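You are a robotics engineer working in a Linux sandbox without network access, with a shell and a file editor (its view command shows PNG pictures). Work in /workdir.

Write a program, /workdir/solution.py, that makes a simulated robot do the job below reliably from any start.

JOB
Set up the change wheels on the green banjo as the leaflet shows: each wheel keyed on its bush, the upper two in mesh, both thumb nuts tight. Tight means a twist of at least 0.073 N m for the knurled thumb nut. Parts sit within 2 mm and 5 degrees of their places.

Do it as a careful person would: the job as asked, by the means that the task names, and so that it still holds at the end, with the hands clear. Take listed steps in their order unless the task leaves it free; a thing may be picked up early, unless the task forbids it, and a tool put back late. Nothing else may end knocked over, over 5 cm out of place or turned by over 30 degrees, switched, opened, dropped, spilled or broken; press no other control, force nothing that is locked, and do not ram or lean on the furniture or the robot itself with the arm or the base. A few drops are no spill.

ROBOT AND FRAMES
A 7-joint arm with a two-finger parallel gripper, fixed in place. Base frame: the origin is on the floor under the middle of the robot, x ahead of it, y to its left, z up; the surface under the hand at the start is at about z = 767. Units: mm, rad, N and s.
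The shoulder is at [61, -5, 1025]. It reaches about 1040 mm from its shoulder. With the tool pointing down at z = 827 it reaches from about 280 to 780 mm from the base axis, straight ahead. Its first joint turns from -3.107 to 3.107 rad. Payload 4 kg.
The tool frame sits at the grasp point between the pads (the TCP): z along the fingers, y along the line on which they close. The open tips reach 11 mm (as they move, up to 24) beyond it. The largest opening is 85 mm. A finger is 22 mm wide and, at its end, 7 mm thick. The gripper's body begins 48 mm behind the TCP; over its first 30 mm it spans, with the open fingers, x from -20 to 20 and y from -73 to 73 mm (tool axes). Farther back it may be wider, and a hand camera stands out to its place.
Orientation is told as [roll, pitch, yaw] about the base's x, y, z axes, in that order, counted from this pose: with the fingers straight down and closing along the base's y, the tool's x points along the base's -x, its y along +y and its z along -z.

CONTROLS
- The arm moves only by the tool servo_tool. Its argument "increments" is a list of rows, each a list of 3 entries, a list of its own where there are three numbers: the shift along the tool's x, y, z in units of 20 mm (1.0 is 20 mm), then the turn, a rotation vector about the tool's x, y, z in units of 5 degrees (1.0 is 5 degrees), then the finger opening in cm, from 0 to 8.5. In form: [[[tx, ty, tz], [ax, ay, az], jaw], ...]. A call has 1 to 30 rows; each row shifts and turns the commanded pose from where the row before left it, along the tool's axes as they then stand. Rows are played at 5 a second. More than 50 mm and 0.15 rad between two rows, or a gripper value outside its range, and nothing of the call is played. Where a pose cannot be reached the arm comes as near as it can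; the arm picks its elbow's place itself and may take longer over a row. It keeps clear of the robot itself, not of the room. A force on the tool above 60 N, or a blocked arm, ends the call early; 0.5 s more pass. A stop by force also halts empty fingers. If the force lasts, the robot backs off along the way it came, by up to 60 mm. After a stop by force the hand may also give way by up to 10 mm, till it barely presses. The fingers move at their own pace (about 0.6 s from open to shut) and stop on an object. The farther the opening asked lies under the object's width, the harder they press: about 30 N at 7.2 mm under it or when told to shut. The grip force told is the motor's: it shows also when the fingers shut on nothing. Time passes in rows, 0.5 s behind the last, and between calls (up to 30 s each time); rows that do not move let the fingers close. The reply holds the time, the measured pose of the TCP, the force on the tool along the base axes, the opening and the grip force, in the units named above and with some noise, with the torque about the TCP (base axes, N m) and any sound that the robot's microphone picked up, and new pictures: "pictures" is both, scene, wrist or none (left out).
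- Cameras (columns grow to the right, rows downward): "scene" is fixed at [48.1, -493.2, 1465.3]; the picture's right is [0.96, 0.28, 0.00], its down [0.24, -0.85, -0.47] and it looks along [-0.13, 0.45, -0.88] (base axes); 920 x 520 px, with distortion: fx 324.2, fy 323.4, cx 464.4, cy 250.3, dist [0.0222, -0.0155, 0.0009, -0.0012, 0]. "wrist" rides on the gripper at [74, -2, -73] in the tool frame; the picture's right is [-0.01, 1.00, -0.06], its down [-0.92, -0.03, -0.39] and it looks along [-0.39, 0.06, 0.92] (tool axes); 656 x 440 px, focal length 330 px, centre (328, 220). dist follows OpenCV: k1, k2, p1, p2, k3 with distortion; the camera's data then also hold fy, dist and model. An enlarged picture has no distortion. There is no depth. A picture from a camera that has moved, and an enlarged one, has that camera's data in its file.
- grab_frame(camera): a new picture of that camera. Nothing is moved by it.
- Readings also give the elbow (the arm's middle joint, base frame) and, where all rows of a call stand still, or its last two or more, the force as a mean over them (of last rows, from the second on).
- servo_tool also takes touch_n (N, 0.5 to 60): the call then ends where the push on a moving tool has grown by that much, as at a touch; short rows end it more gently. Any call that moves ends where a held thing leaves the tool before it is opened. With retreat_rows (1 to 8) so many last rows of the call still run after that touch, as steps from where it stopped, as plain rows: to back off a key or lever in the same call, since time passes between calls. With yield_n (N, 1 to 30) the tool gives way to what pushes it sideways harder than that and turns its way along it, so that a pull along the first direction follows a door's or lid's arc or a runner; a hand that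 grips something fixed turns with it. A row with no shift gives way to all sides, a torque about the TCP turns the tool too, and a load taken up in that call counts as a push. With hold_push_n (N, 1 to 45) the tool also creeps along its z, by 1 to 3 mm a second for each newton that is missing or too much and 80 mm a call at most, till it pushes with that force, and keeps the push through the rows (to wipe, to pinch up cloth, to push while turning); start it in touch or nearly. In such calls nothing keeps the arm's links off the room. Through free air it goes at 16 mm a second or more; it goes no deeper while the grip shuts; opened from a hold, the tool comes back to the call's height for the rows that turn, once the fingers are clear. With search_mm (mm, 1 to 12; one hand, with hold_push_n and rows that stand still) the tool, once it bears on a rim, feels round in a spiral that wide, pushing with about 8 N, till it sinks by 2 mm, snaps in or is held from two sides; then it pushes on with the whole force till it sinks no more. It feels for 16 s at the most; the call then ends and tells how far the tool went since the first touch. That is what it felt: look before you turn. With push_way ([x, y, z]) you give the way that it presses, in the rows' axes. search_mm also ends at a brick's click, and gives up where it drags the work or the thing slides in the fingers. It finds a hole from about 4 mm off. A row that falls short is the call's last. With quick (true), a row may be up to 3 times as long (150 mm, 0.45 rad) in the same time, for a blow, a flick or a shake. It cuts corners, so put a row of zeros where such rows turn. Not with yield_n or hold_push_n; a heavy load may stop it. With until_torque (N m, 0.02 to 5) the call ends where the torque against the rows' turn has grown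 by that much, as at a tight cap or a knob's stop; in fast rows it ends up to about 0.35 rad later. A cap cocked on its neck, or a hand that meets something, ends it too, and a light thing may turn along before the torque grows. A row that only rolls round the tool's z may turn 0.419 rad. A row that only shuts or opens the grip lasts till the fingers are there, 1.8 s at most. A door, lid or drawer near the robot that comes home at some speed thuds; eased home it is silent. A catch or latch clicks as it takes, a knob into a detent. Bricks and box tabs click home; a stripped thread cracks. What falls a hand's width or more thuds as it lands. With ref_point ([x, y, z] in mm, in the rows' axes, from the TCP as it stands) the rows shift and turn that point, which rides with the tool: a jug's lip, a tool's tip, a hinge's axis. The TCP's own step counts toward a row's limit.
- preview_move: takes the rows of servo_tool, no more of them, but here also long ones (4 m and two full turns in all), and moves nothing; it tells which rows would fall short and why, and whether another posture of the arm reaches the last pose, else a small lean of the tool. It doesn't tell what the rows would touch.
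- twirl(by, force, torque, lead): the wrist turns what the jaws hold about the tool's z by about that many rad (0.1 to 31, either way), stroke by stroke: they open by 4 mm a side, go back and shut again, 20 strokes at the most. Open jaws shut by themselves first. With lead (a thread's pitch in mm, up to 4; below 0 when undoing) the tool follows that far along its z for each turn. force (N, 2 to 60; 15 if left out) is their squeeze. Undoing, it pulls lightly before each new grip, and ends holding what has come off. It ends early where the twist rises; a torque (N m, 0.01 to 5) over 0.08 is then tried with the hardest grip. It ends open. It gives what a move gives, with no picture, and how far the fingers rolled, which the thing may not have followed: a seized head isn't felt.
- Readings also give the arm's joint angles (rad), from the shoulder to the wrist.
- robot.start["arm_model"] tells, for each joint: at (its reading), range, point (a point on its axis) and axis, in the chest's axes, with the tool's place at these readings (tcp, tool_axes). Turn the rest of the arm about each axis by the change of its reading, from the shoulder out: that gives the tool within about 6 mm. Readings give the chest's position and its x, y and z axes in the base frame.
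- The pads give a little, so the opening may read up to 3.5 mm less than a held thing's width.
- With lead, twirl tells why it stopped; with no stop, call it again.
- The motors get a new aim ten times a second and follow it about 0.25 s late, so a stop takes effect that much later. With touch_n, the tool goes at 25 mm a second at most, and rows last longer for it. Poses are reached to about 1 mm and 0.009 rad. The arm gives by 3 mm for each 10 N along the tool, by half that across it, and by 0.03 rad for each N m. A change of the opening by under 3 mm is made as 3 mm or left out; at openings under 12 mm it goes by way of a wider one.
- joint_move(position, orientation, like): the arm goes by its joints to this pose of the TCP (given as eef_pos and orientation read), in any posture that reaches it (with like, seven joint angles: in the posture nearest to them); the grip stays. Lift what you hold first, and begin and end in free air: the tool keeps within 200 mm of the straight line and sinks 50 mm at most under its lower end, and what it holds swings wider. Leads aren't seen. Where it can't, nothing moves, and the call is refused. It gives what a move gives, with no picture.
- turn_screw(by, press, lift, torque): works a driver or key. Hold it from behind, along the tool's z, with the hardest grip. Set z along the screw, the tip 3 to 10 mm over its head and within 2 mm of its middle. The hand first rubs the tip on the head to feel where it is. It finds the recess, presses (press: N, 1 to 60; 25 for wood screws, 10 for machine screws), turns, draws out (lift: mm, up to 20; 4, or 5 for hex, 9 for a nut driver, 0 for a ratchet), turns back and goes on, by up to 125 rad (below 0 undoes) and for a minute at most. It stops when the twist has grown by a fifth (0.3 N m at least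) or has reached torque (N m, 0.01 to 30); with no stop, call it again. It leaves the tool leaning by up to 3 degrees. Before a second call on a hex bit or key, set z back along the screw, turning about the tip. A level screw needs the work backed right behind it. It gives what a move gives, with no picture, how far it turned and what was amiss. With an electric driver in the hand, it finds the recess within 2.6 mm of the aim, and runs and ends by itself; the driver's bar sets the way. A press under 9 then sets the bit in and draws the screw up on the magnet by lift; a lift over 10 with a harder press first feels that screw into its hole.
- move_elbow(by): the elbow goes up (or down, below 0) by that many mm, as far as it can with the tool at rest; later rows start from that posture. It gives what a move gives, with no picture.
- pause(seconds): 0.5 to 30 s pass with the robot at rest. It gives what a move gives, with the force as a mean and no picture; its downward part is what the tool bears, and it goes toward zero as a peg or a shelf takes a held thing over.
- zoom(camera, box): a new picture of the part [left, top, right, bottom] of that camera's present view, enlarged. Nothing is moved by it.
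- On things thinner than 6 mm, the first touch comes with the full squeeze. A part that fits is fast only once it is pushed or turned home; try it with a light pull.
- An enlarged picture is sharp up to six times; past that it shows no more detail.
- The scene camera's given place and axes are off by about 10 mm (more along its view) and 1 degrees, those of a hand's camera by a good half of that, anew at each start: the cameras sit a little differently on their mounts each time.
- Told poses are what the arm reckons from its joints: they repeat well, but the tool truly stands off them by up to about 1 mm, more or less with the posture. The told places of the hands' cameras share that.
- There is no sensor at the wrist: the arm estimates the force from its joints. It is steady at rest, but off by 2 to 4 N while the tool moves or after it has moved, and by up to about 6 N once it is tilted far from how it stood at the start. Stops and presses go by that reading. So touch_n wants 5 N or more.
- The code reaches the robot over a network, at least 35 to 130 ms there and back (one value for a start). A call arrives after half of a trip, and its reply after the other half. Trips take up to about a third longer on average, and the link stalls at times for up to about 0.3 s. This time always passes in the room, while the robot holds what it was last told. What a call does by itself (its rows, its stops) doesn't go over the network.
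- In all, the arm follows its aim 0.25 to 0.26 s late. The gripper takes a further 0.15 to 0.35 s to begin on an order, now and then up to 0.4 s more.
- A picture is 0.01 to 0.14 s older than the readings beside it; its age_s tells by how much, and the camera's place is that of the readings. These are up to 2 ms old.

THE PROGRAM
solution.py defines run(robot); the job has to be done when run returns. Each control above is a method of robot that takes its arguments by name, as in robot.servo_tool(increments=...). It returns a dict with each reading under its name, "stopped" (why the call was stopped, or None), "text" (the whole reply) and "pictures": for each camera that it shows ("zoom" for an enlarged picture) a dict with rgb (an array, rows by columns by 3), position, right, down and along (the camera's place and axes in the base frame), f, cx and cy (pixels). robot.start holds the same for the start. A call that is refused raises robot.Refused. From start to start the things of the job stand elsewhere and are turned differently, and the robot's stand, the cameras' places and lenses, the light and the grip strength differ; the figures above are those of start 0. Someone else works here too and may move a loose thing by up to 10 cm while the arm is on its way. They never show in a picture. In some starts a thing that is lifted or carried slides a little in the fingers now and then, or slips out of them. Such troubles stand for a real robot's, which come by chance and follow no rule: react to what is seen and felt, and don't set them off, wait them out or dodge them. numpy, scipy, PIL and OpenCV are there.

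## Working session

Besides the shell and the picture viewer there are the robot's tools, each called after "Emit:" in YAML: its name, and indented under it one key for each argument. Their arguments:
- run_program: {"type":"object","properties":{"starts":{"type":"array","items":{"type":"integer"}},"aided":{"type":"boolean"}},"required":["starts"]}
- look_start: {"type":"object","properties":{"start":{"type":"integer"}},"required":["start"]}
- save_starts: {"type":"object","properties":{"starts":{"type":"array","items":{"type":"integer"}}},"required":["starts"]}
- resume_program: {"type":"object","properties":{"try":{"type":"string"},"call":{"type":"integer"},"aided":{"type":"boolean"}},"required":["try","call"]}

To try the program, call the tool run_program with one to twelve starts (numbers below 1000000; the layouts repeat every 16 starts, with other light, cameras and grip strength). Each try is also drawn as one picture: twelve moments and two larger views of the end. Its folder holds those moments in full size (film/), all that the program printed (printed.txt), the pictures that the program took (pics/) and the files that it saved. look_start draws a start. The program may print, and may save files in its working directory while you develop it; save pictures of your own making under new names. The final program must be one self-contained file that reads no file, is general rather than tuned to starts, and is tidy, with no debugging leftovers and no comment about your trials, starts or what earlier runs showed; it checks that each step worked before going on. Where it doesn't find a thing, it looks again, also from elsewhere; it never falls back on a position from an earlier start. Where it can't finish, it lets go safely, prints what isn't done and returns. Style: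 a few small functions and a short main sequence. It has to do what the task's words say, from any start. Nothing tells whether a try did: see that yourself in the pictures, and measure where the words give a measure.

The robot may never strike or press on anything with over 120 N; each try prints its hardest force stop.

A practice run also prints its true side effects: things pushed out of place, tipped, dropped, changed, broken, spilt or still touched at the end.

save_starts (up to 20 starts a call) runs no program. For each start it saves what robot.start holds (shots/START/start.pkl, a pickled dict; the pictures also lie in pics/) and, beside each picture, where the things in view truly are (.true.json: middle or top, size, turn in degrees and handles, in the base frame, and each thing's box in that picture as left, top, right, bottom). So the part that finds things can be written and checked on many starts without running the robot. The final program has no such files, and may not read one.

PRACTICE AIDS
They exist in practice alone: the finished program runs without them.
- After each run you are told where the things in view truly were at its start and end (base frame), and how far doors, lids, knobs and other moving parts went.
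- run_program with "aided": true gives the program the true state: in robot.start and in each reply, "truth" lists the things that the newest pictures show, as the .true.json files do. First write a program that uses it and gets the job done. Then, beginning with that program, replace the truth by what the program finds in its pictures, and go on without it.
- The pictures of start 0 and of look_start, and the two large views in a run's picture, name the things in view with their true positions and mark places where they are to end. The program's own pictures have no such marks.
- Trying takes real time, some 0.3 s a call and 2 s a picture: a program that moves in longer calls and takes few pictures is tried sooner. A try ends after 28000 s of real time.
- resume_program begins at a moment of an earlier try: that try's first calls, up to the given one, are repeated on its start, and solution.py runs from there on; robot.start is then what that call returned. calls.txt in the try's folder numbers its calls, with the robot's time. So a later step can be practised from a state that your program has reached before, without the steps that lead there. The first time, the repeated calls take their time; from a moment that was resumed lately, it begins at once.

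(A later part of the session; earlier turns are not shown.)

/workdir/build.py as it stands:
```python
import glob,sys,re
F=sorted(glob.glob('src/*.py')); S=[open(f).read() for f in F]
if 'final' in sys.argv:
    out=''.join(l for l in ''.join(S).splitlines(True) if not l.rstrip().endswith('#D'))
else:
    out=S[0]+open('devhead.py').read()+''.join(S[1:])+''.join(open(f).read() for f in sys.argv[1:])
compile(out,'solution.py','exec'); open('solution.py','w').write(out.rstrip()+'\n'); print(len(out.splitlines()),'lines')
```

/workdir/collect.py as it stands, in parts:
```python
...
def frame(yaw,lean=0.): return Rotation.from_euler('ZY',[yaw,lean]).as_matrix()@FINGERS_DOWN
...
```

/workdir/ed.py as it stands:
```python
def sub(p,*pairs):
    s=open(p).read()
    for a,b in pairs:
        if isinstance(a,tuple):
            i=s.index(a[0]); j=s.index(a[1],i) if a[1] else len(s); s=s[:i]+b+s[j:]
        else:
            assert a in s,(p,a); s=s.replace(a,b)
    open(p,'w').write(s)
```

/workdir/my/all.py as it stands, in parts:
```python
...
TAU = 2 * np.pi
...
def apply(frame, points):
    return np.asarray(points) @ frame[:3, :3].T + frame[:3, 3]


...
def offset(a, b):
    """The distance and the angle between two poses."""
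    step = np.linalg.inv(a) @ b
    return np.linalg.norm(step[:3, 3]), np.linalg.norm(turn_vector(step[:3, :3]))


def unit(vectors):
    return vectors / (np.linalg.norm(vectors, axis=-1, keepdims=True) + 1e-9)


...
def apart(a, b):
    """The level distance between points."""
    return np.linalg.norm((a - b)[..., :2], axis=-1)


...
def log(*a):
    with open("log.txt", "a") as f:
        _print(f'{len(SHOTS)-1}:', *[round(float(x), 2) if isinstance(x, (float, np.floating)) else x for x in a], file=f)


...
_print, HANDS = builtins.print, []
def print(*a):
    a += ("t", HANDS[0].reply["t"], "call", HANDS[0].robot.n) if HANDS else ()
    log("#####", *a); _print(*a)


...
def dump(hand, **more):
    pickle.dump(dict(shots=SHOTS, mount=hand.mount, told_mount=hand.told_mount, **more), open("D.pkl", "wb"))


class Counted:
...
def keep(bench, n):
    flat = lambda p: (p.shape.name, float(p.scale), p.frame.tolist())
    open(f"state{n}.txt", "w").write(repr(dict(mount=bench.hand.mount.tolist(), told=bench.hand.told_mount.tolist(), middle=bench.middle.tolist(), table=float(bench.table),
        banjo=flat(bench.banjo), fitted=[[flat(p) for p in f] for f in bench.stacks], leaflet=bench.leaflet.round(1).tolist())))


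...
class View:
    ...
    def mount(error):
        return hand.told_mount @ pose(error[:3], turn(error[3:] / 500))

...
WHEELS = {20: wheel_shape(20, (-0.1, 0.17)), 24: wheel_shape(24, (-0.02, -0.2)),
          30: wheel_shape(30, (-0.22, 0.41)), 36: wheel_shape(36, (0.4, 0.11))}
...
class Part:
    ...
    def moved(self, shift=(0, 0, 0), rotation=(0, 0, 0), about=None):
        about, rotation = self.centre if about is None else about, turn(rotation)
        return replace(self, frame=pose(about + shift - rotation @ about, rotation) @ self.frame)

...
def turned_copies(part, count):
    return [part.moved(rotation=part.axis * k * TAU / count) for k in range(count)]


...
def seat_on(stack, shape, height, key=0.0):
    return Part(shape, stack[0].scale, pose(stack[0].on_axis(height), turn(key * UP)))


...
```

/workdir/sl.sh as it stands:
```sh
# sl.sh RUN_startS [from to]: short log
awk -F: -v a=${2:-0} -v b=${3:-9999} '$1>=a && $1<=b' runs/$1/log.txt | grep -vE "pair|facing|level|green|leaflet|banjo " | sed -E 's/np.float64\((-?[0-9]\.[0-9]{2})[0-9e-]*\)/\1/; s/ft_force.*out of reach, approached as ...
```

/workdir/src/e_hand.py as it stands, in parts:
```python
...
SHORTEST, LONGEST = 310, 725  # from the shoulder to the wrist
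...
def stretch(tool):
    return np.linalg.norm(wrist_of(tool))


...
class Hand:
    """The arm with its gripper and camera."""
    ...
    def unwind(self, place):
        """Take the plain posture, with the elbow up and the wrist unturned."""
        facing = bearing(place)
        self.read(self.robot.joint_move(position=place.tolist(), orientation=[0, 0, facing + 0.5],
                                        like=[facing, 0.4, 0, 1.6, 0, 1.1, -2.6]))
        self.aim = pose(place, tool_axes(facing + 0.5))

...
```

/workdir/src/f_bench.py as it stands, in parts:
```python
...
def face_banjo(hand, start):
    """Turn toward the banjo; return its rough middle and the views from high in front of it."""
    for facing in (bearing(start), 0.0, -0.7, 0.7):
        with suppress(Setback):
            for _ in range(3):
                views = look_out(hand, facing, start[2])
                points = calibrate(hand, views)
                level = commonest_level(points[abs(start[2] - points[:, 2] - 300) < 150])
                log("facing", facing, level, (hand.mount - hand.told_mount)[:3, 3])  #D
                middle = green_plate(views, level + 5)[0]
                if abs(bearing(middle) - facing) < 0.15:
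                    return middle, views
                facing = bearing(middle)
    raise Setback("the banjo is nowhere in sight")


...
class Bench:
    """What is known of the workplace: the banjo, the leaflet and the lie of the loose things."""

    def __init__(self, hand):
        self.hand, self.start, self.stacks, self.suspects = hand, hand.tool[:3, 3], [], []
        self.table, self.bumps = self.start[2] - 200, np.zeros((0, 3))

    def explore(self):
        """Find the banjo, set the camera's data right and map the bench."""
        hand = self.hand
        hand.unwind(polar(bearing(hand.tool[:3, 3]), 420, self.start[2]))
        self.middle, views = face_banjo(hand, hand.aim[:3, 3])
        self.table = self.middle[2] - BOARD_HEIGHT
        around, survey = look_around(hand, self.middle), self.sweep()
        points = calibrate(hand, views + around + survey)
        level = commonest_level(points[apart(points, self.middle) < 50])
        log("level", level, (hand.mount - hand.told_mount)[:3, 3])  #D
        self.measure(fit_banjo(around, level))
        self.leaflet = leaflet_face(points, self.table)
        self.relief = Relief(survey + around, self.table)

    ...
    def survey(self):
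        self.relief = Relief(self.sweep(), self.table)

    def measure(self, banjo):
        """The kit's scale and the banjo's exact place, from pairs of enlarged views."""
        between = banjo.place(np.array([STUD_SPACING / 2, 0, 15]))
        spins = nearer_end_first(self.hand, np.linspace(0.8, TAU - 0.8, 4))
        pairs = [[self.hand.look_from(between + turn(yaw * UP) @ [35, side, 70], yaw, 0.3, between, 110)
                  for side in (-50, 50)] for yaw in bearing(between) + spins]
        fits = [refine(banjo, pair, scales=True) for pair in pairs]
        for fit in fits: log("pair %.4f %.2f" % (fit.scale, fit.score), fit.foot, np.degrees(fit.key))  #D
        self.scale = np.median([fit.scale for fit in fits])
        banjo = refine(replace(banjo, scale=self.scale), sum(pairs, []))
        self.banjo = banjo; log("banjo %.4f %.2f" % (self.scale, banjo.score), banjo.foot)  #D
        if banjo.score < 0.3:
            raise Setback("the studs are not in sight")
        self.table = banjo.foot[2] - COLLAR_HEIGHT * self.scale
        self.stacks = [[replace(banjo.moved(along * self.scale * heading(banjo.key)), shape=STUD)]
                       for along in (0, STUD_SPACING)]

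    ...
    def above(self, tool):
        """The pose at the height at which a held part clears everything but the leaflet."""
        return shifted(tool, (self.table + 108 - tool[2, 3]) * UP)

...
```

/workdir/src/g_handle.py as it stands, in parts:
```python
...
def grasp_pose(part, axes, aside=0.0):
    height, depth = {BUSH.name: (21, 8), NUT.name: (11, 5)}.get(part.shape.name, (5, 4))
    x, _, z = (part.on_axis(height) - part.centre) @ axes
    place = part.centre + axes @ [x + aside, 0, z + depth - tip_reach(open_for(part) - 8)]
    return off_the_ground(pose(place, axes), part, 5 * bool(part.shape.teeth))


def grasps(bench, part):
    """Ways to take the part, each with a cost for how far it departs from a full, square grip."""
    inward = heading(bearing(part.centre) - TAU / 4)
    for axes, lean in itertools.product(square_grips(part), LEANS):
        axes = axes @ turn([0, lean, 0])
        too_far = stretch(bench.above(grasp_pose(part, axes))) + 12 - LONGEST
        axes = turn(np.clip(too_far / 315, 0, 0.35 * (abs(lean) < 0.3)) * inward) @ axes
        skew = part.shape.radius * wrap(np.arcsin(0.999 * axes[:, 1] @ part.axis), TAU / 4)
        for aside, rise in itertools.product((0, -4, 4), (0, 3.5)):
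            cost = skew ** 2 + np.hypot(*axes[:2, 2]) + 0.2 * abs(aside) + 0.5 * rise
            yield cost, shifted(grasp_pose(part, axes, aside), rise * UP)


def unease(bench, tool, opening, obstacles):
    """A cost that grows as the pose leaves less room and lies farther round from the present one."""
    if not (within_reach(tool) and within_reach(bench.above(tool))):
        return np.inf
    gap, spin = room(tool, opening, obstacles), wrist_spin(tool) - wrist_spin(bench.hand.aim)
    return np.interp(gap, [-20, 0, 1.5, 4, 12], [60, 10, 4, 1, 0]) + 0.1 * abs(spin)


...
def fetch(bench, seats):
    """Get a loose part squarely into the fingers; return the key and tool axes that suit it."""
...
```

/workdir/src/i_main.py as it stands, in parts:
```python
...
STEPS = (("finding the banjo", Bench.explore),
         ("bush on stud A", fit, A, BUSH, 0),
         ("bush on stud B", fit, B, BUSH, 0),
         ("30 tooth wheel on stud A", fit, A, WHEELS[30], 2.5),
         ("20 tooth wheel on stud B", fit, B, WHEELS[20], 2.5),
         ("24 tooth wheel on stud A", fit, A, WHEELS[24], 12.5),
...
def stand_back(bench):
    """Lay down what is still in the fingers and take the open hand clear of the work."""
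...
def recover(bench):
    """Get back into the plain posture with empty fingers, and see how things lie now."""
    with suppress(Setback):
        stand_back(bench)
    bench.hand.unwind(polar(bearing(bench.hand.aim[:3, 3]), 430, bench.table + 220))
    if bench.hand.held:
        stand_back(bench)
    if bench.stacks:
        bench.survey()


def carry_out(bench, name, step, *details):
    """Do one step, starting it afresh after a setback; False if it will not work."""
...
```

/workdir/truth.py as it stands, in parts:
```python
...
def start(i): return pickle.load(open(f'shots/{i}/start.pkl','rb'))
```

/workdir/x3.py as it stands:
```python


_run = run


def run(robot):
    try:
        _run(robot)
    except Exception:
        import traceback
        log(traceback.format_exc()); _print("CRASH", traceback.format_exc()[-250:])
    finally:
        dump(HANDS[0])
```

Emit:
run_program:
  starts: [1,5,13,10]
  aided: true

```text
start 1: the program ran to its end; ended at 1171 s after 708 calls; force stops 0; side effects: train wheel24 was dropped, not set down; picture: runs/032_start1/film.png
truly, at the start (base frame, mm): gear banjo middle [543.0, 146.0, 717.0], turned 14.0 degrees; keyed bush middle [550.0, -31.0, 713.0], turned 57.0 degrees; keyed bush middle [547.0, -104.0, 713.0], turned -93.0 degrees; thirty tooth wheel middle [562.0, 405.0, 707.0], turned 167.0 degrees; twenty-four tooth wheel middle [625.0, -115.0, 707.0], turned -122.0 degrees; twenty tooth wheel middle [622.0, 329.0, 707.0], turned 24.0 degrees; thirty-six tooth wheel middle [636.0, 401.0, 707.0], turned 83.0 degrees; knurled thumb nut middle [728.0, -4.0, 710.0], turned -179.0 degrees; knurled thumb nut middle [565.0, -156.0, 710.0], turned 95.0 degrees; twenty-seven tooth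 wheel middle [517.0, 281.0, 707.0], turned -77.0 degrees; change wheel board middle [562.0, 326.0, 699.0], turned -91.0 degrees
truly, at the end (base frame, mm): gear banjo middle [543.0, 146.0, 717.0], turned 14.0 degrees; keyed bush middle [550.0, -31.0, 713.0], turned 57.0 degrees; keyed bush middle [547.0, -104.0, 713.0], turned -93.0 degrees; thirty tooth wheel middle [652.0, 72.0, 695.0], turned 146.0 degrees; twenty-four tooth wheel middle [445.0, -24.0, 695.0], turned 160.0 degrees; twenty tooth wheel middle [622.0, 329.0, 707.0], turned 24.0 degrees; thirty-six tooth wheel middle [636.0, 401.0, 707.0], turned 83.0 degrees; knurled thumb nut middle [728.0, -4.0, 710.0], turned -179.0 degrees; knurled thumb nut middle [565.0, -156.0, 710.0], turned 95.0 degrees; twenty-seven tooth wheel middle [517.0, 281.0, 707.0], turned -77.0 degrees; change wheel board middle [562.0, 326.0, 699.0], turned -91.0 degrees
ok 30 t 325.5 call 195
ok 30 t 626.2 call 365
ok 24 t 910.7 call 531
fail 24 stopped in row 4: the held thing left the tool; the commanded pose is now the measured one t 1122.6 call 660

start 5: the program ran to its end; ended at 979 s after 612 calls; force stops 0; side effects: none; picture: runs/032_start5/film.png
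truly, at the start (base frame, mm): gear banjo middle [550.0, -100.0, 801.0], turned -6.0 degrees; keyed bush middle [666.0, -362.0, 797.0], turned -65.0 degrees; keyed bush middle [528.0, -390.0, 797.0], turned -127.0 degrees; thirty tooth wheel middle [653.0, 233.0, 790.0], turned -154.0 degrees; twenty-four tooth wheel middle [653.0, -185.0, 790.0], turned 135.0 degrees; twenty tooth wheel middle [682.0, 43.0, 790.0], turned -130.0 degrees; thirty-six tooth wheel middle [721.0, 178.0, 790.0], turned 159.0 degrees; knurled thumb nut middle [640.0, -415.0, 780.0], turned 64.0 degrees; knurled thumb nut middle [626.0, -382.0, 793.0], turned -82.0 degrees; twenty-seven tooth wheel middle [562.0, 92.0, 790.0], turned -86.0 degrees; change wheel board middle [617.0, 134.0, 781.0], turned -100.0 degrees; bush and nut board middle [580.0, -307.0, 782.0], turned -73.0 degrees
truly, at the end (base frame, mm): gear banjo middle [550.0, -100.0, 801.0], turned -6.0 degrees; keyed bush middle [666.0, -362.0, 797.0], turned -65.0 degrees; keyed bush middle [528.0, -390.0, 797.0], turned -127.0 degrees; thirty tooth wheel middle [653.0, 233.0, 790.0], turned -154.0 degrees; twenty-four tooth wheel middle [653.0, -185.0, 790.0], turned 135.0 degrees; twenty tooth wheel middle [448.0, -183.0, 789.0], turned -8.0 degrees; knurled thumb nut middle [640.0, -415.0, 780.0], turned 64.0 degrees; knurled thumb nut middle [626.0, -382.0, 793.0], turned -82.0 degrees; change wheel board middle [617.0, 134.0, 781.0], turned -100.0 degrees; twenty-seven tooth wheel middle [562.0, 92.0, 790.0], turned -86.0 degrees
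ok 36 t 356.7 call 212
ok 36 t 581.2 call 349
ok 20 t 788.3 call 483
fail 20 the 20 tooth wheel could not be gripped squarely t 920.3 call 565

start 13: the program ran to its end; ended at 1082 s after 708 calls; force stops 0; side effects: none; picture: runs/032_start13/film.png
truly, at the start (base frame, mm): gear banjo middle [328.0, -445.0, 677.0], turned -5.0 degrees; keyed bush middle [229.0, -623.0, 673.0], turned -33.0 degrees; keyed bush middle [174.0, -538.0, 673.0], turned 77.0 degrees; thirty tooth wheel middle [470.0, -172.0, 666.0], turned 94.0 degrees; twenty-four tooth wheel middle [279.0, -554.0, 666.0], turned -72.0 degrees; twenty tooth wheel middle [497.0, -334.0, 666.0], turned 73.0 degrees; thirty-six tooth wheel middle [601.0, -278.0, 666.0], turned -108.0 degrees; knurled thumb nut middle [204.0, -719.0, 658.0], turned 124.0 degrees; knurled thumb nut middle [146.0, -639.0, 669.0], turned 37.0 degrees; twenty-seven tooth wheel middle [445.0, -296.0, 666.0], turned -104.0 degrees; change wheel board middle [503.0, -277.0, 659.0], turned -118.0 degrees; change wheel train leaflet middle [523.0, -627.0, 776.0], turned -129.0 degrees; thirty-three tooth wheel middle [279.0, -632.0, 666.0], turned -113.0 degrees
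truly, at the end (base frame, mm): gear banjo middle [328.0, -445.0, 677.0], turned -5.0 degrees; keyed bush middle [229.0, -623.0, 673.0], turned -33.0 degrees; keyed bush middle [174.0, -538.0, 673.0], turned 77.0 degrees; thirty tooth wheel middle [470.0, -172.0, 666.0], turned 94.0 degrees; twenty-four tooth wheel middle [279.0, -554.0, 666.0], turned -72.0 degrees; twenty tooth wheel middle [318.0, -346.0, 655.0], turned 174.0 degrees; thirty-six tooth wheel middle [238.0, -306.0, 655.0], turned -4.0 degrees; knurled thumb nut middle [204.0, -719.0, 658.0], turned 124.0 degrees; knurled thumb nut middle [146.0, -639.0, 669.0], turned 37.0 degrees; change wheel board middle [503.0, -277.0, 659.0], turned -118.0 degrees; twenty-seven tooth wheel middle [445.0, -296.0, 666.0], turned -104.0 degrees
fail 36 stopped in row 4: the held thing left the tool; the commanded pose is now the measured one t 274.3 call 171
ok 36 t 594.3 call 390
ok 20 t 805.4 call 525
ok 20 t 1022.9 call 661

start 10: the program ran to its end; ended at 947 s after 626 calls; force stops 0; side effects: train wheel36 was dropped, not set down; picture: runs/032_start10/film.png
truly, at the start (base frame, mm): gear banjo middle [472.0, -398.0, 802.0], turned -157.0 degrees; keyed bush middle [438.0, -557.0, 797.0], turned 62.0 degrees; keyed bush middle [235.0, -590.0, 797.0], turned -16.0 degrees; thirty tooth wheel middle [672.0, -137.0, 790.0], turned -147.0 degrees; twenty-four tooth wheel middle [269.0, -535.0, 790.0], turned -13.0 degrees; twenty tooth wheel middle [715.0, -320.0, 790.0], turned -48.0 degrees; thirty-six tooth wheel middle [758.0, -202.0, 790.0], turned -45.0 degrees; knurled thumb nut middle [284.0, -670.0, 794.0], turned 62.0 degrees; knurled thumb nut middle [455.0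, -592.0, 794.0], turned 110.0 degrees; twenty-seven tooth wheel middle [602.0, -257.0, 790.0], turned -120.0 degrees; change wheel board middle [670.0, -253.0, 782.0], turned -134.0 degrees
truly, at the end (base frame, mm): gear banjo middle [472.0, -398.0, 802.0], turned -157.0 degrees; keyed bush middle [438.0, -557.0, 797.0], turned 62.0 degrees; keyed bush middle [235.0, -590.0, 797.0], turned -16.0 degrees; thirty tooth wheel middle [672.0, -137.0, 790.0], turned -147.0 degrees; twenty-four tooth wheel middle [269.0, -535.0, 790.0], turned -13.0 degrees; twenty tooth wheel middle [420.0, -195.0, 790.0], turned 153.0 degrees; thirty-six tooth wheel middle [409.0, -304.0, 778.0], turned -68.0 degrees; knurled thumb nut middle [284.0, -670.0, 794.0], turned 62.0 degrees; knurled thumb nut middle [455.0, -592.0, 794.0], turned 110.0 degrees; change wheel board middle [670.0, -253.0, 782.0], turned -134.0 degrees; twenty-seven tooth wheel middle [602.0, -257.0, 790.0], turned -120.0 degrees
fail 36 stopped in row 15: the held thing left the tool; the commanded pose is now the measured one t 346.8 call 230
fail 36 stopped in row 4: the held thing left the tool; the commanded pose is now the measured one t 543.8 call 358
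ok 20 t 763.4 call 496
fail 20 the 20 tooth wheel could not be gripped squarely t 886.9 call 579
```

```bash
cd /workdir && for s in 1 13 10; do echo == $s; bash sl.sh 032_start$s | grep -B4 "! .*left the tool" ; done; for s in 5 10; do echo == $s; bash sl.sh 032_start$s | grep -B6 "squarely"; done; bash sl.sh 031_start3 | grep -B3 "! .*left the tool"
```

```text
== 1
244: examine 24 [453.2 -7.94 708.2] [ 0.89 -0.06 -0.35] tilt 89.5 score 0.74
250: grasp 24 spin 1.25 lean [-0.59 0. ] at [-0. -0. 19.2] room 18.0 cost 4.59
251: again 24 t [-1.27 0.9 0.4 ] key 0.12 score 0.91
251: grasp 24 spin 1.25 lean [-0.59 0. ] at [ 0. -0. 19.2] room 17.0 cost 4.59
251: ! stopped in row 4: the held thing left the tool
== 13
63: examine 36 [ 147.9 -405.6 677.4] [-0.81 -0.82 -0.26] tilt 89.6 score 0.59
69: grasp 36 spin 0.9 lean [0. 0.] at [-0. -0. 16.8] room 46.2 cost 8.01
70: again 36 t [-0.11 -0.07 0.17] key -0.42 score 0.75
70: grasp 36 spin 0.89 lean [0. 0.] at [-0. 0. 16.8] room 46.4 cost 8.0
70: ! stopped in row 4: the held thing left the tool
== 10
96: again 36 t [-0.36 -0.26 0.07] key -0.07 score 0.88
96: grasp 36 spin 1.23 lean [-0.59 0. ] at [-0. -0. 15.4] room 34.0 cost 4.59
97: held [-0.1 -0.12 15.8] [-0.08 -0.41 0.01] tilt [46.2 -0.12] key 0.19 score 0.94 w 59.3
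97: set down [ 379.7 -254.8 778.8] 1.19 0.94 52.6 0.0 6
97: ! stopped in row 15: the held thing left the tool
--
141: examine 36 [ 409.7 -304.8 778.8] [-0.05 0.53 -0.64] tilt 0.32 score 0.85
147: grasp 36 spin 1.36 lean [-0.01 0. ] at [ 0.01 -0. 16.3] room 22.0 cost 0.03
148: again 36 t [-0.15 0.01 0.27] key -0.06 score 0.96
148: grasp 36 spin 1.36 lean [-0.01 0. ] at [ 0.01 -0. 16.3] room 22.1 cost 0.02
148: ! stopped in row 4: the held thing left the tool
== 5
216: again 20 t [-0.3 -0.36 0.53] key -0.15 score 0.87
216: grasp 20 spin 1.31 lean [-0.6 -0.01] at [ 7.16 0.05 22.3] room 13.7 cost 8.6
217: held [ 7.24 -0.07 22.4 ] [ 0.58 0.06 -0.13] tilt [34.5 0.78] key 0.02 score 0.85 w 34.3
217: set down [ 428.8 -180.7 789.5] 5.11 0.92 6.86 5.98 2
219: number 30.9 6.15
219: examine 20 [ 428.8 -180.7 789.5] [ 3.55 -9.57 -3.36] tilt 83.1 score 0.17
219: ##### fail 20 the 20 could not be gripped squarely t 920.3 call 565
== 10
231: again 20 t [0.2 0.05 0.09] key 0.36 score 0.89
231: grasp 20 spin 4.97 lean [-0.61 0.01] at [ 7.17 -0.03 22.3] room 18.5 cost 8.61
232: held [ 8.28 -0.08 21.0] [ 0.83 1.01 -1.07] tilt [34.9 0. ] key -0.16 score 0.81 w 33.9
232: set down [ 459.7 -214.8 790.6] 4.79 0.91 14.0 4.63 2
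234: number 1.62 0.77
234: examine 20 [ 459.7 -214.8 790.6] [ 5. -9.51 2.61] tilt 80.9 score 0.03
234: ##### fail 20 the 20 could not be gripped squarely t 886.9 call 579
112: grasp 30 spin 1.12 lean [-0.59 -0.01] at [ 7.49 0.04 21.4] room 23.5 cost 7.59
113: held [ 6.52 -0.03 20.9] [-0. -0.9 -0.37] tilt [34.0 1.02] key 0.2 score 0.68 w 44.8
113: set down [414. -21. 698.0] 1.95 (0.93, 1) 15.3
113: ! stopped in row 13: the held thing left the tool
```

```bash
cd /workdir && cat > x7.py <<'EOF'


def run(robot):
    global with_number
    robot = Counted(robot); bench = Bench(Hand(robot)); HANDS.append(bench.hand); right = with_number
    def wrong(w, v):
        w = right(w, v); return w.moved(rotation=w.frame[:3, 0] * TAU / 2)
    def flip(bench, t):
        fetch(bench, turned_copies(seat_on(bench.stacks[0], WHEELS[t], 2.5), 6)); recover(bench)
    try:
        carry_out(bench, *STEPS[0]); keep(bench, 0)
        for with_number in (wrong, right, wrong):
            print(carry_out(bench, "flip", flip, 20))
    except Exception:
        import traceback
        log(traceback.format_exc()); _print("CRASH", traceback.format_exc()[-250:])
    finally:
        dump(HANDS[0])
EOF
python build.py x7.py
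```

```text
1526 lines
```

Emit:
run_program:
  starts: [5,10,7]
  aided: true

```text
start 5: the program ran to its end; ended at 1773 s after 1111 calls; force stops 0; side effects: none; picture: runs/033_start5/film.png
truly, at the start (base frame, mm): gear banjo middle [550.0, -100.0, 801.0], turned -6.0 degrees; keyed bush middle [666.0, -362.0, 797.0], turned -65.0 degrees; keyed bush middle [528.0, -390.0, 797.0], turned -127.0 degrees; thirty tooth wheel middle [653.0, 233.0, 790.0], turned -154.0 degrees; twenty-four tooth wheel middle [653.0, -185.0, 790.0], turned 135.0 degrees; twenty tooth wheel middle [682.0, 43.0, 790.0], turned -130.0 degrees; thirty-six tooth wheel middle [721.0, 178.0, 790.0], turned 159.0 degrees; knurled thumb nut middle [640.0, -415.0, 780.0], turned 64.0 degrees; knurled thumb nut middle [626.0, -382.0, 793.0], turned -82.0 degrees; twenty-seven tooth wheel middle [562.0, 92.0, 790.0], turned -86.0 degrees; change wheel board middle [617.0, 134.0, 781.0], turned -100.0 degrees; bush and nut board middle [580.0, -307.0, 782.0], turned -73.0 degrees
truly, at the end (base frame, mm): gear banjo middle [550.0, -100.0, 801.0], turned -6.0 degrees; keyed bush middle [666.0, -362.0, 797.0], turned -65.0 degrees; keyed bush middle [528.0, -390.0, 797.0], turned -127.0 degrees; thirty tooth wheel middle [655.0, 236.0, 790.0], turned -155.0 degrees; twenty-four tooth wheel middle [653.0, -185.0, 790.0], turned 135.0 degrees; twenty tooth wheel middle [485.0, 52.0, 789.0], turned 169.0 degrees; thirty-six tooth wheel middle [722.0, 180.0, 790.0], turned 157.0 degrees; knurled thumb nut middle [640.0, -415.0, 780.0], turned 64.0 degrees; knurled thumb nut middle [626.0, -382.0, 793.0], turned -82.0 degrees; twenty-seven tooth wheel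 middle [561.0, 97.0, 790.0], turned -87.0 degrees; change wheel board middle [617.0, 139.0, 781.0], turned -102.0 degrees; thirty-three tooth wheel middle [649.0, -286.0, 790.0], turned -67.0 degrees; bush and nut board middle [580.0, -307.0, 782.0], turned -73.0 degrees; change wheel train leaflet middle [857.0, -157.0, 906.0], turned -93.0 degrees
True t 435.9 call 285
True t 703.5 call 449
Setback at flip: stopped in row 4: the held thing left the tool; the commanded pose is now the measured one t 901.0 call 559
Setback at flip: the fingers have missed the 20 tooth wheel t 1004.4 call 633
Setback at flip: the 20 tooth wheel is not where it was t 1161.8 call 728
Setback at flip: the 20 tooth wheel is not where it was t 1318.8 call 827
Setback at flip: the 20 tooth wheel is not where it was t 1472.8 call 923
Setback at flip: the 20 tooth wheel is not where it was t 1623.0 call 1017
Setback at flip: the 20 tooth wheel is not where it was t 1773.0 call 1111
False t 1773.0 call 1111

start 10: the program ran to its end; ended at 1103 s after 697 calls; force stops 0; side effects: none; picture: runs/033_start10/film.png
truly, at the start (base frame, mm): gear banjo middle [472.0, -398.0, 802.0], turned -157.0 degrees; keyed bush middle [438.0, -557.0, 797.0], turned 62.0 degrees; keyed bush middle [235.0, -590.0, 797.0], turned -16.0 degrees; thirty tooth wheel middle [672.0, -137.0, 790.0], turned -147.0 degrees; twenty-four tooth wheel middle [269.0, -535.0, 790.0], turned -13.0 degrees; twenty tooth wheel middle [715.0, -320.0, 790.0], turned -48.0 degrees; thirty-six tooth wheel middle [758.0, -202.0, 790.0], turned -45.0 degrees; knurled thumb nut middle [284.0, -670.0, 794.0], turned 62.0 degrees; knurled thumb nut middle [455.0, -592.0, 794.0], turned 110.0 degrees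; twenty-seven tooth wheel middle [602.0, -257.0, 790.0], turned -120.0 degrees; change wheel board middle [670.0, -253.0, 782.0], turned -134.0 degrees
truly, at the end (base frame, mm): 
True t 382.5 call 256
Setback at flip: the 20 tooth wheel could not be gripped squarely t 459.1 call 292
True t 896.7 call 564
True t 1102.4 call 697

start 7: the program ran to its end; ended at 949 s after 611 calls; force stops 0; side effects: none; picture: runs/033_start7/film.png
truly, at the start (base frame, mm): gear banjo middle [461.0, -407.0, 818.0], turned 127.0 degrees; keyed bush middle [326.0, -534.0, 814.0], turned -83.0 degrees; keyed bush middle [266.0, -490.0, 814.0], turned -146.0 degrees; thirty tooth wheel middle [645.0, -321.0, 807.0], turned -65.0 degrees; twenty-four tooth wheel middle [373.0, -557.0, 807.0], turned 73.0 degrees; twenty tooth wheel middle [670.0, -411.0, 807.0], turned -69.0 degrees; thirty-six tooth wheel middle [731.0, -236.0, 807.0], turned -123.0 degrees; knurled thumb nut middle [436.0, -586.0, 810.0], turned 83.0 degrees; knurled thumb nut middle [226.0, -709.0, 801.0], turned 138.0 degrees
truly, at the end (base frame, mm): 
True t 380.4 call 261
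Setback at flip: the 20 tooth wheel could not be gripped squarely t 447.6 call 293
True t 741.2 call 477
True t 949.1 call 611
```

```bash
cd /workdir && bash sl.sh 033_start5 | awk '/left the tool;/{f=1} f' | grep -vE "number|score 0\.[0-3]|score -" | head -24; bash sl.sh 033_start5 | grep -B1 "not where" | head -5;  bash sl.sh 033_start10 | awk '/squarely/{f=1} f' | grep -vE "number|score 0\.[0-2]" | head -4
```

```text
214: ##### Setback at flip: stopped in row 4: the held thing left the tool; the commanded pose is now the measured one t 901.0 call 559
238: examine 20 [653.0 232.1 789.6] [-0.36 -0.03 0.32] tilt 1.08 score 0.4
240: examine 20 [483.5 42.4 784.1] [1.97 2.56 0.79] tilt 147.2 score 0.84
246: grasp 20 spin 2.94 lean [-0.29 -0.48] at [ 0.59 0.97 21.1] room 8.54 cost 9.2
247: again 20 t [ 0.78 -0.28 0.91] key -0.1 score 0.92
247: grasp 20 spin 2.93 lean [-0.28 -0.47] at [ 0.52 0.87 20.9] room 9.48 cost 8.86
247: ##### Setback at flip: the fingers have missed the 20 t 1004.4 call 633
281: examine 20 [481.2 55.6 797.1] [ 3.62 -4.23 -7.57] tilt 90.3 score 0.63
287: grasp 20 spin 1.22 lean [0.83 0. ] at [-6.91 -0. 21.3] room 2.93 cost 9.69
288: ##### Setback at flip: the 20 is not where it was t 1161.8 call 728
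312: examine 20 [655.0 235.1 789.6] [0.04 0.64 0.16] tilt 0.72 score 0.44
322: examine 20 [480.5 55.3 797.1] [ 4.41 -3.85 -7.98] tilt 90.3 score 0.7
328: grasp 20 spin 1.22 lean [0.83 0. ] at [-6.91 0. 21.3] room 2.54 cost 10.1
329: ##### Setback at flip: the 20 is not where it was t 1318.8 call 827
353: examine 20 [655.1 235.4 789.6] [0.14 0.6 0.03] tilt 1.06 score 0.42
363: examine 20 [479.3 58.4 797.1] [ 5.59 -6.94 -7.99] tilt 90.4 score 0.7
369: grasp 20 spin 1.26 lean [-0.27 0. ] at [ 0.93 0. 22.8] room 3.72 cost 11.3
370: again 20 t [-0.35 -0.78 1.17] key -0.16 score 0.85
370: grasp 20 spin 1.22 lean [0.83 0. ] at [-6.91 -0. 21.3] room 2.25 cost 10.4
371: ##### Setback at flip: the 20 is not where it was t 1472.8 call 923
395: examine 20 [655.1 235.1 789.6] [-0.19 0.74 -0.12] tilt 1.05 score 0.42
405: examine 20 [480.6 56.6 797.1] [ 4.32 -5.05 -7.66] tilt 90.3 score 0.7
411: grasp 20 spin 1.22 lean [0.83 0. ] at [-6.91 0. 21.3] room 2.64 cost 10.0
412: ##### Setback at flip: the 20 is not where it was t 1623.0 call 1017
288: again 20 t [0.81 0.2 0. ] key 179.7 score 0.03
288: ##### Setback at flip: the 20 is not where it was t 1161.8 call 728
--
329: again 20 t [-0.43 -0.01 0.03] key -0.33 score 0.03
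329: ##### Setback at flip: the 20 is not where it was t 1318.8 call 827
115: ##### Setback at flip: the 20 could not be gripped squarely t 459.1 call 292
139: examine 20 [ 671.7 -137.9 790.4] [-0.4 0.58 0.58] tilt 0.08 score 0.44
153: examine 20 [ 372.2 -621.4 790.4] [11.5 -9.33 -0.3 ] tilt 178.8 score 0.36
177: examine 20 [ 673.0 -136.9 790.4] [-1.3 -0.47 0.1 ] tilt 179.3 score 0.42
```

```bash
cd /workdir && for s in 64 65 71; do bash sl.sh 030_start$s | grep -E "examine|missed" | grep -B1 -A2 missed; done; cat > e1.py <<'EOF'
from ed import sub
sub('src/g_handle.py',
('''        too_far = stretch(bench.above(grasp_pose(part, axes))) + 12 - LONGEST
''','''        above = bench.above(grasp_pose(part, axes))
        sight = unit(part.centre - apply(above, bench.hand.mount[:3, 3]))
        if part.shape.teeth and abs(sight @ part.axis) < 0.3:
            continue
        too_far = stretch(above) + 12 - LONGEST
'''),
('''    """A cost that grows as the pose leaves less room and lies farther round from the present one."""''',
'''    """The cost of a pose: for lack of room, for the way round to it and for setbacks had in it."""'''),
('''    return np.interp(gap, [-20, 0, 1.5, 4, 12], [60, 10, 4, 1, 0]) + 0.1 * abs(spin)''',
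'''    mishaps = sum(apart(tool[:3, 3], old[:3, 3]) < 8 and offset(tool, old)[1] < 0.3
                  for old in bench.mishaps)
    return np.interp(gap, [-20, 0, 1.5, 4, 12], [60, 10, 4, 1, 0]) + 0.1 * abs(spin) + 2 * mishaps'''))
sub('src/f_bench.py',
(('    def __init__(self, hand):\n        self.hand, self.start','    def explore'),'''    def __init__(self, hand):
        self.hand, self.start = hand, hand.tool[:3, 3]
        self.table = self.start[2] - 200
        self.middle = self.scale = self.leaflet = self.relief = None
        self.stacks = []               # for each stud: the stud, then the parts on it
        self.suspects = []             # places at which a part may have been left
        self.bumps = np.zeros((0, 3))  # points at which the fingers have met something
        self.mishaps = []              # poses of the tool at setbacks

'''),
('        self.banjo = banjo; log(','        self.banjo = banjo; log('))
sub('src/i_main.py',
('''    with suppress(Setback):
        stand_back(bench)
    bench.hand.unwind(''','''    bench.mishaps.append(bench.hand.aim)
    with suppress(Setback):
        stand_back(bench)
    bench.hand.unwind('''),
('    if bench.stacks:\n        bench.survey()','    if bench.relief:\n        bench.survey()'))
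EOF
python e1.py; python build.py x3.py; rm -rf runs/00[1-8]*/pics runs/01[1-9]*/pics my/W.pkl
```

```text
47: examine bush [ 570.8 -135.6 791.3] [-0.26 0.25 0.2 ] tilt 0.21 score 0.71
54: ##### Setback at bush on stud A: the fingers have missed the bush t 192.8 call 126
78: examine bush [ 577.2 -164.8 791.3] [ 0.21 -0.27 0.05] tilt 0.29 score 0.71
91: examine bush [ 702.7 -272.5 779.5] [-0.17 -0.22 0.39] tilt 0.52 score 0.76
79: examine 30 [562.2 405.1 708.3] [ 0.03 -0.12 -1.29] tilt 0.66 score 0.75
86: ##### Setback at 30 on stud A: the fingers have missed the 30 tooth wheel t 320.3 call 209
110: examine 30 [557.5 365.4 706.8] [ 0.21 -0.52 -0.25] tilt 0.57 score 0.85
123: examine 20 [622.3 329.2 706.8] [-0.43 0.26 0.1 ] tilt 2.67 score 0.65
53: examine bush [ 325.4 -533.8 814.7] [ 0.21 -0.23 -0.09] tilt 0.44 score 0.8
60: ##### Setback at bush on stud A: the fingers have missed the bush t 200.4 call 143
84: examine bush [ 266.1 -490.4 814.7] [ 0.19 -0.08 0.06] tilt 0.33 score 0.81
97: examine bush [ 292.1 -575.4 813.2] [-0.4 -0.55 0.84] tilt 0.3 score 0.8
1533 lines
```

Emit:
run_program:
  starts: [80,84,88,89,92,96,87,100]

```text
start 80: the program ran to its end; ended at 2186 s after 1031 calls; force stops 0; side effects: none; picture: runs/034_start80/film.png
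truly, at the start (base frame, mm): gear banjo middle [567.0, 85.0, 796.0], turned 26.0 degrees; keyed bush middle [703.0, -272.0, 779.0], turned -142.0 degrees; keyed bush middle [570.0, -135.0, 791.0], turned -37.0 degrees; thirty tooth wheel middle [500.0, 313.0, 784.0], turned 10.0 degrees; twenty-four tooth wheel middle [592.0, -85.0, 784.0], turned -163.0 degrees; twenty tooth wheel middle [705.0, 186.0, 784.0], turned 58.0 degrees; thirty-six tooth wheel middle [704.0, 324.0, 784.0], turned -30.0 degrees; knurled thumb nut middle [611.0, -203.0, 787.0], turned 1.0 degrees; knurled thumb nut middle [620.0, -304.0, 775.0], turned -47.0 degrees; twenty-seven tooth wheel middle [554.0, 223.0, 784.0], turned -72.0 degrees; change wheel board middle [597.0, 276.0, 776.0], turned -86.0 degrees
truly, at the end (base frame, mm): gear banjo middle [568.0, 84.0, 796.0], turned 23.0 degrees; thirty tooth wheel middle [555.0, 79.0, 797.0], turned -7.0 degrees; twenty-four tooth wheel middle [555.0, 79.0, 807.0], turned -11.0 degrees; thirty-six tooth wheel middle [598.0, 97.0, 807.0], turned -158.0 degrees; knurled thumb nut middle [555.0, 79.0, 822.0], turned 14.0 degrees; knurled thumb nut middle [598.0, 97.0, 822.0], turned 2.0 degrees; twenty-seven tooth wheel middle [554.0, 223.0, 784.0], turned -72.0 degrees; change wheel board middle [597.0, 276.0, 776.0], turned -86.0 degrees; bush and nut board middle [652.0, -156.0, 777.0], turned -76.0 degrees; thirty-three tooth wheel middle [721.0, -139.0, 784.0], turned -70.0 degrees; change wheel train leaflet middle [894.0, 34.0, 914.0], turned -87.0 degrees
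Setback at 36 tooth wheel on stud B, in mesh: stopped in row 13: the held thing left the tool; the commanded pose is now the measured one t 588.2 call 349
Setback at thumb nut on stud A: the fingers have missed the thumb nut t 756.3 call 459
Setback at thumb nut on stud B: stopped in row 4: the held thing left the tool; the commanded pose is now the measured one t 1326.4 call 670
Setback at thumb nut on stud B: stopped in row 4: the held thing left the tool; the commanded pose is now the measured one t 1582.6 call 803
The wheels are set up. t 2186.4 call 1031

start 84: the program ran to its end; ended at 1758 s after 837 calls; force stops 0; side effects: none; picture: runs/034_start84/film.png
truly, at the start (base frame, mm): gear banjo middle [487.0, -483.0, 705.0], turned -37.0 degrees; keyed bush middle [419.0, -605.0, 690.0], turned -92.0 degrees; keyed bush middle [273.0, -736.0, 701.0], turned 143.0 degrees; thirty tooth wheel middle [639.0, -245.0, 691.0], turned 108.0 degrees; twenty-four tooth wheel middle [379.0, -594.0, 695.0], turned -126.0 degrees; twenty tooth wheel middle [573.0, -297.0, 695.0], turned 136.0 degrees; thirty-six tooth wheel middle [682.0, -315.0, 695.0], turned -175.0 degrees; knurled thumb nut middle [261.0, -675.0, 698.0], turned 175.0 degrees; knurled thumb nut middle [289.0, -597.0, 698.0], turned -175.0 degrees; bush and nut board middle [305.0, -629.0, 688.0], turned -155.0 degrees; thirty-three tooth wheel middle [332.0, -686.0, 695.0], turned -149.0 degrees
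truly, at the end (base frame, mm): gear banjo middle [487.0, -483.0, 705.0], turned -37.0 degrees; thirty tooth wheel middle [477.0, -474.0, 706.0], turned -74.0 degrees; twenty-four tooth wheel middle [477.0, -474.0, 716.0], turned -78.0 degrees; thirty-six tooth wheel middle [511.0, -500.0, 716.0], turned 174.0 degrees; knurled thumb nut middle [511.0, -500.0, 729.0], turned -152.0 degrees; knurled thumb nut middle [477.0, -475.0, 729.0], turned -168.0 degrees; twenty-seven tooth wheel middle [553.0, -366.0, 695.0], turned -114.0 degrees; change wheel board middle [613.0, -357.0, 688.0], turned -128.0 degrees; bush and nut board middle [305.0, -628.0, 688.0], turned -155.0 degrees; thirty-three tooth wheel middle [332.0, -685.0, 695.0], turned -149.0 degrees
Setback at 30 tooth wheel on stud A: stopped in row 26: the held thing left the tool; the commanded pose is now the measured one t 398.8 call 240
Setback at 20 tooth wheel on stud B: stopped in row 11: the held thing left the tool; the commanded pose is now the measured one t 579.7 call 350
Setback at thumb nut on stud B: the fingers have missed the thumb nut t 1335.8 call 687
The wheels are set up. t 1758.0 call 837

start 88: the program ran to its end; ended at 1216 s after 491 calls; force stops 0; side effects: none; picture: runs/034_start88/film.png
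truly, at the start (base frame, mm): gear banjo middle [524.0, -88.0, 742.0], turned 4.0 degrees; keyed bush middle [502.0, -437.0, 738.0], turned -157.0 degrees; keyed bush middle [493.0, -399.0, 738.0], turned 147.0 degrees; thirty tooth wheel middle [504.0, 118.0, 731.0], turned -5.0 degrees; twenty-four tooth wheel middle [534.0, -260.0, 731.0], turned 73.0 degrees; twenty tooth wheel middle [655.0, -4.0, 731.0], turned 129.0 degrees; thirty-six tooth wheel middle [630.0, 159.0, 731.0], turned -41.0 degrees; knurled thumb nut middle [624.0, -257.0, 734.0], turned -117.0 degrees; knurled thumb nut middle [528.0, -335.0, 734.0], turned 59.0 degrees; change wheel board middle [578.0, 66.0, 723.0], turned -91.0 degrees; twenty-seven tooth wheel middle [534.0, 21.0, 731.0], turned -77.0 degrees
truly, at the end (base frame, mm): gear banjo middle [524.0, -90.0, 742.0], turned 4.0 degrees; thirty tooth wheel middle [510.0, -90.0, 743.0], turned -172.0 degrees; twenty-four tooth wheel middle [511.0, -90.0, 752.0], turned -169.0 degrees; thirty-six tooth wheel middle [554.0, -87.0, 752.0], turned -176.0 degrees; knurled thumb nut middle [510.0, -90.0, 766.0], turned -169.0 degrees; knurled thumb nut middle [554.0, -88.0, 766.0], turned 39.0 degrees; twenty-seven tooth wheel middle [534.0, 21.0, 731.0], turned -77.0 degrees; change wheel board middle [578.0, 66.0, 723.0], turned -91.0 degrees; bush and nut board middle [558.0, -344.0, 724.0], turned -78.0 degrees; thirty-three tooth wheel middle [622.0, -331.0, 731.0], turned -72.0 degrees; change wheel train leaflet middle [829.0, -124.0, 850.0], turned -98.0 degrees
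The wheels are set up. t 1216.1 call 491

start 89: the program ran to its end; ended at 1305 s after 564 calls; force stops 0; side effects: none; picture: runs/034_start89/film.png
truly, at the start (base frame, mm): gear banjo middle [540.0, 70.0, 731.0], turned 10.0 degrees; keyed bush middle [508.0, -130.0, 727.0], turned -163.0 degrees; keyed bush middle [541.0, -265.0, 727.0], turned -72.0 degrees; thirty tooth wheel middle [592.0, 355.0, 716.0], turned -177.0 degrees; twenty-four tooth wheel middle [582.0, -124.0, 720.0], turned 47.0 degrees; twenty tooth wheel middle [524.0, 262.0, 720.0], turned 159.0 degrees; thirty-six tooth wheel middle [669.0, 324.0, 720.0], turned 166.0 degrees; knurled thumb nut middle [620.0, -281.0, 723.0], turned -51.0 degrees; knurled thumb nut middle [646.0, -108.0, 723.0], turned -54.0 degrees; bush and nut board middle [610.0, -201.0, 713.0], turned -84.0 degrees; thirty-three tooth wheel middle [676.0, -194.0, 720.0], turned -78.0 degrees; change wheel train leaflet middle [868.0, -15.0, 839.0], turned -89.0 degrees; twenty-seven tooth wheel middle [564.0, 199.0, 720.0], turned -78.0 degrees
truly, at the end (base frame, mm): gear banjo middle [539.0, 68.0, 731.0], turned 1.0 degrees; thirty tooth wheel middle [525.0, 68.0, 732.0], turned -148.0 degrees; twenty-four tooth wheel middle [525.0, 68.0, 742.0], turned -143.0 degrees; thirty-six tooth wheel middle [569.0, 69.0, 742.0], turned -28.0 degrees; knurled thumb nut middle [569.0, 69.0, 756.0], turned -102.0 degrees; knurled thumb nut middle [525.0, 68.0, 756.0], turned -22.0 degrees; twenty-seven tooth wheel middle [564.0, 199.0, 720.0], turned -78.0 degrees; change wheel board middle [609.0, 245.0, 713.0], turned -92.0 degrees; bush and nut board middle [610.0, -201.0, 713.0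], turned -84.0 degrees; thirty-three tooth wheel middle [676.0, -194.0, 720.0], turned -78.0 degrees; change wheel train leaflet middle [868.0, -15.0, 839.0], turned -89.0 degrees
Setback at bush on stud A: the fingers met something on their way down t 212.2 call 143
The wheels are set up. t 1305.4 call 564

start 92: the program ran to its end; ended at 1333 s after 633 calls; force stops 0; side effects: none; picture: runs/034_start92/film.png
truly, at the start (base frame, mm): gear banjo middle [444.0, -271.0, 686.0], turned -12.0 degrees; keyed bush middle [364.0, -549.0, 682.0], turned 146.0 degrees; keyed bush middle [297.0, -428.0, 682.0], turned -58.0 degrees; thirty tooth wheel middle [606.0, -65.0, 676.0], turned -151.0 degrees; twenty-four tooth wheel middle [360.0, -461.0, 676.0], turned -35.0 degrees; twenty tooth wheel middle [594.0, -190.0, 676.0], turned 110.0 degrees; thirty-six tooth wheel middle [669.0, -217.0, 676.0], turned -107.0 degrees; knurled thumb nut middle [295.0, -540.0, 679.0], turned 135.0 degrees; knurled thumb nut middle [396.0, -360.0, 667.0], turned 15.0 degrees; bush and nut board middle [363.0, -475.0, 669.0], turned -129.0 degrees
truly, at the end (base frame, mm): gear banjo middle [443.0, -273.0, 686.0], turned -21.0 degrees; thirty tooth wheel middle [431.0, -268.0, 687.0], turned -48.0 degrees; twenty-four tooth wheel middle [431.0, -268.0, 697.0], turned -46.0 degrees; thirty-six tooth wheel middle [471.0, -283.0, 697.0], turned 160.0 degrees; knurled thumb nut middle [471.0, -283.0, 710.0], turned 121.0 degrees; knurled thumb nut middle [431.0, -268.0, 710.0], turned -31.0 degrees; twenty-seven tooth wheel middle [574.0, -134.0, 676.0], turned -126.0 degrees; bush and nut board middle [363.0, -475.0, 669.0], turned -129.0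 degrees; change wheel board middle [637.0, -137.0, 668.0], turned -140.0 degrees; thirty-three tooth wheel middle [414.0, -516.0, 676.0], turned -123.0 degrees; change wheel train leaflet middle [714.0, -472.0, 782.0], turned -133.0 degrees
Setback at 30 tooth wheel on stud A: out of reach t 331.4 call 220
Setback at 30 tooth wheel on stud A: the fingers met something on their way down t 434.2 call 287
The wheels are set up. t 1333.1 call 633

start 96: the program ran to its end; ended at 1269 s after 550 calls; force stops 0; side effects: none; picture: runs/034_start96/film.png
truly, at the start (base frame, mm): gear banjo middle [567.0, 85.0, 796.0], turned 26.0 degrees; keyed bush middle [703.0, -272.0, 779.0], turned -142.0 degrees; keyed bush middle [570.0, -135.0, 791.0], turned -37.0 degrees; thirty tooth wheel middle [500.0, 313.0, 784.0], turned 10.0 degrees; twenty-four tooth wheel middle [592.0, -85.0, 784.0], turned -163.0 degrees; twenty tooth wheel middle [705.0, 186.0, 784.0], turned 58.0 degrees; thirty-six tooth wheel middle [704.0, 324.0, 784.0], turned -30.0 degrees; knurled thumb nut middle [611.0, -203.0, 787.0], turned 1.0 degrees; knurled thumb nut middle [620.0, -308.0, 775.0], turned -38.0 degrees; bush and nut board middle [652.0, -156.0, 777.0], turned -76.0 degrees; thirty-three tooth wheel middle [721.0, -139.0, 784.0], turned -70.0 degrees
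truly, at the end (base frame, mm): gear banjo middle [567.0, 82.0, 796.0], turned 24.0 degrees; thirty tooth wheel middle [554.0, 76.0, 797.0], turned -9.0 degrees; twenty-four tooth wheel middle [554.0, 76.0, 807.0], turned -11.0 degrees; thirty-six tooth wheel middle [597.0, 96.0, 807.0], turned -127.0 degrees; knurled thumb nut middle [554.0, 76.0, 822.0], turned -28.0 degrees; knurled thumb nut middle [597.0, 96.0, 822.0], turned -149.0 degrees; twenty-seven tooth wheel middle [554.0, 223.0, 784.0], turned -72.0 degrees; change wheel board middle [597.0, 276.0, 776.0], turned -86.0 degrees; bush and nut board middle [652.0, -156.0, 777.0], turned -76.0 degrees; thirty-three tooth wheel middle [721.0, -139.0, 784.0], turned -70.0 degrees; change wheel train leaflet middle [894.0, 34.0, 914.0], turned -87.0 degrees
The wheels are set up. t 1269.2 call 550

start 87: the program ran to its end; ended at 1363 s after 597 calls; force stops 0; side effects: none; picture: runs/034_start87/film.png
truly, at the start (base frame, mm): gear banjo middle [461.0, -407.0, 818.0], turned 127.0 degrees; keyed bush middle [326.0, -534.0, 814.0], turned -83.0 degrees; keyed bush middle [266.0, -490.0, 814.0], turned -146.0 degrees; thirty tooth wheel middle [645.0, -321.0, 807.0], turned -65.0 degrees; twenty-four tooth wheel middle [373.0, -557.0, 807.0], turned 73.0 degrees; twenty tooth wheel middle [670.0, -411.0, 807.0], turned -69.0 degrees; thirty-six tooth wheel middle [731.0, -236.0, 807.0], turned -123.0 degrees; knurled thumb nut middle [436.0, -586.0, 810.0], turned 83.0 degrees; knurled thumb nut middle [226.0, -708.0, 801.0], turned 138.0 degrees; bush and nut board middle [299.0, -603.0, 799.0], turned -132.0 degrees; thirty-three tooth wheel middle [353.0, -650.0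, 807.0], turned -126.0 degrees
truly, at the end (base frame, mm): gear banjo middle [459.0, -408.0, 818.0], turned 118.0 degrees; thirty tooth wheel middle [466.0, -421.0, 819.0], turned -64.0 degrees; twenty-four tooth wheel middle [466.0, -421.0, 830.0], turned -67.0 degrees; thirty-six tooth wheel middle [443.0, -378.0, 830.0], turned -122.0 degrees; knurled thumb nut middle [466.0, -421.0, 845.0], turned 82.0 degrees; knurled thumb nut middle [443.0, -378.0, 845.0], turned 167.0 degrees; twenty-seven tooth wheel middle [577.0, -276.0, 807.0], turned -140.0 degrees; change wheel board middle [644.0, -296.0, 798.0], turned -154.0 degrees; bush and nut board middle [299.0, -603.0, 799.0], turned -132.0 degrees; thirty-three tooth wheel middle [353.0, -650.0, 807.0], turned -126.0 degrees
The wheels are set up. t 1363.3 call 597

start 100: the program ran to its end; ended at 1725 s after 840 calls; force stops 0; side effects: none; picture: runs/034_start100/film.png
truly, at the start (base frame, mm): gear banjo middle [487.0, -483.0, 705.0], turned -37.0 degrees; keyed bush middle [419.0, -605.0, 690.0], turned -92.0 degrees; keyed bush middle [273.0, -736.0, 701.0], turned 143.0 degrees; thirty tooth wheel middle [639.0, -245.0, 691.0], turned 108.0 degrees; twenty-four tooth wheel middle [379.0, -594.0, 695.0], turned -126.0 degrees; twenty tooth wheel middle [573.0, -297.0, 695.0], turned 136.0 degrees; thirty-six tooth wheel middle [682.0, -315.0, 695.0], turned -175.0 degrees; knurled thumb nut middle [261.0, -675.0, 698.0], turned 175.0 degrees; knurled thumb nut middle [289.0, -597.0, 698.0], turned -175.0 degrees; twenty-seven tooth wheel middle [553.0, -366.0, 695.0], turned -114.0 degrees; change wheel board middle [613.0, -357.0, 688.0], turned -128.0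 degrees
truly, at the end (base frame, mm): gear banjo middle [487.0, -484.0, 705.0], turned -39.0 degrees; thirty tooth wheel middle [477.0, -476.0, 706.0], turned 170.0 degrees; twenty-four tooth wheel middle [477.0, -476.0, 716.0], turned 167.0 degrees; thirty-six tooth wheel middle [510.0, -502.0, 716.0], turned -72.0 degrees; knurled thumb nut middle [477.0, -476.0, 729.0], turned -163.0 degrees; knurled thumb nut middle [510.0, -503.0, 729.0], turned 76.0 degrees; twenty-seven tooth wheel middle [553.0, -366.0, 695.0], turned -114.0 degrees; change wheel board middle [613.0, -357.0, 688.0], turned -128.0 degrees; bush and nut board middle [305.0, -629.0, 688.0], turned -155.0 degrees; thirty-three tooth wheel middle [332.0, -686.0, 695.0], turned -149.0 degrees
Setback at 20 tooth wheel on stud B: stopped in row 20: the held thing left the tool; the commanded pose is now the measured one t 454.3 call 281
Setback at thumb nut on stud A: stopped in row 9: the held thing left the tool; the commanded pose is now the measured one t 799.1 call 500
Setback at thumb nut on stud B: stopped in row 4: the held thing left the tool; the commanded pose is now the measured one t 1226.7 call 648
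The wheels are set up. t 1725.4 call 840
```

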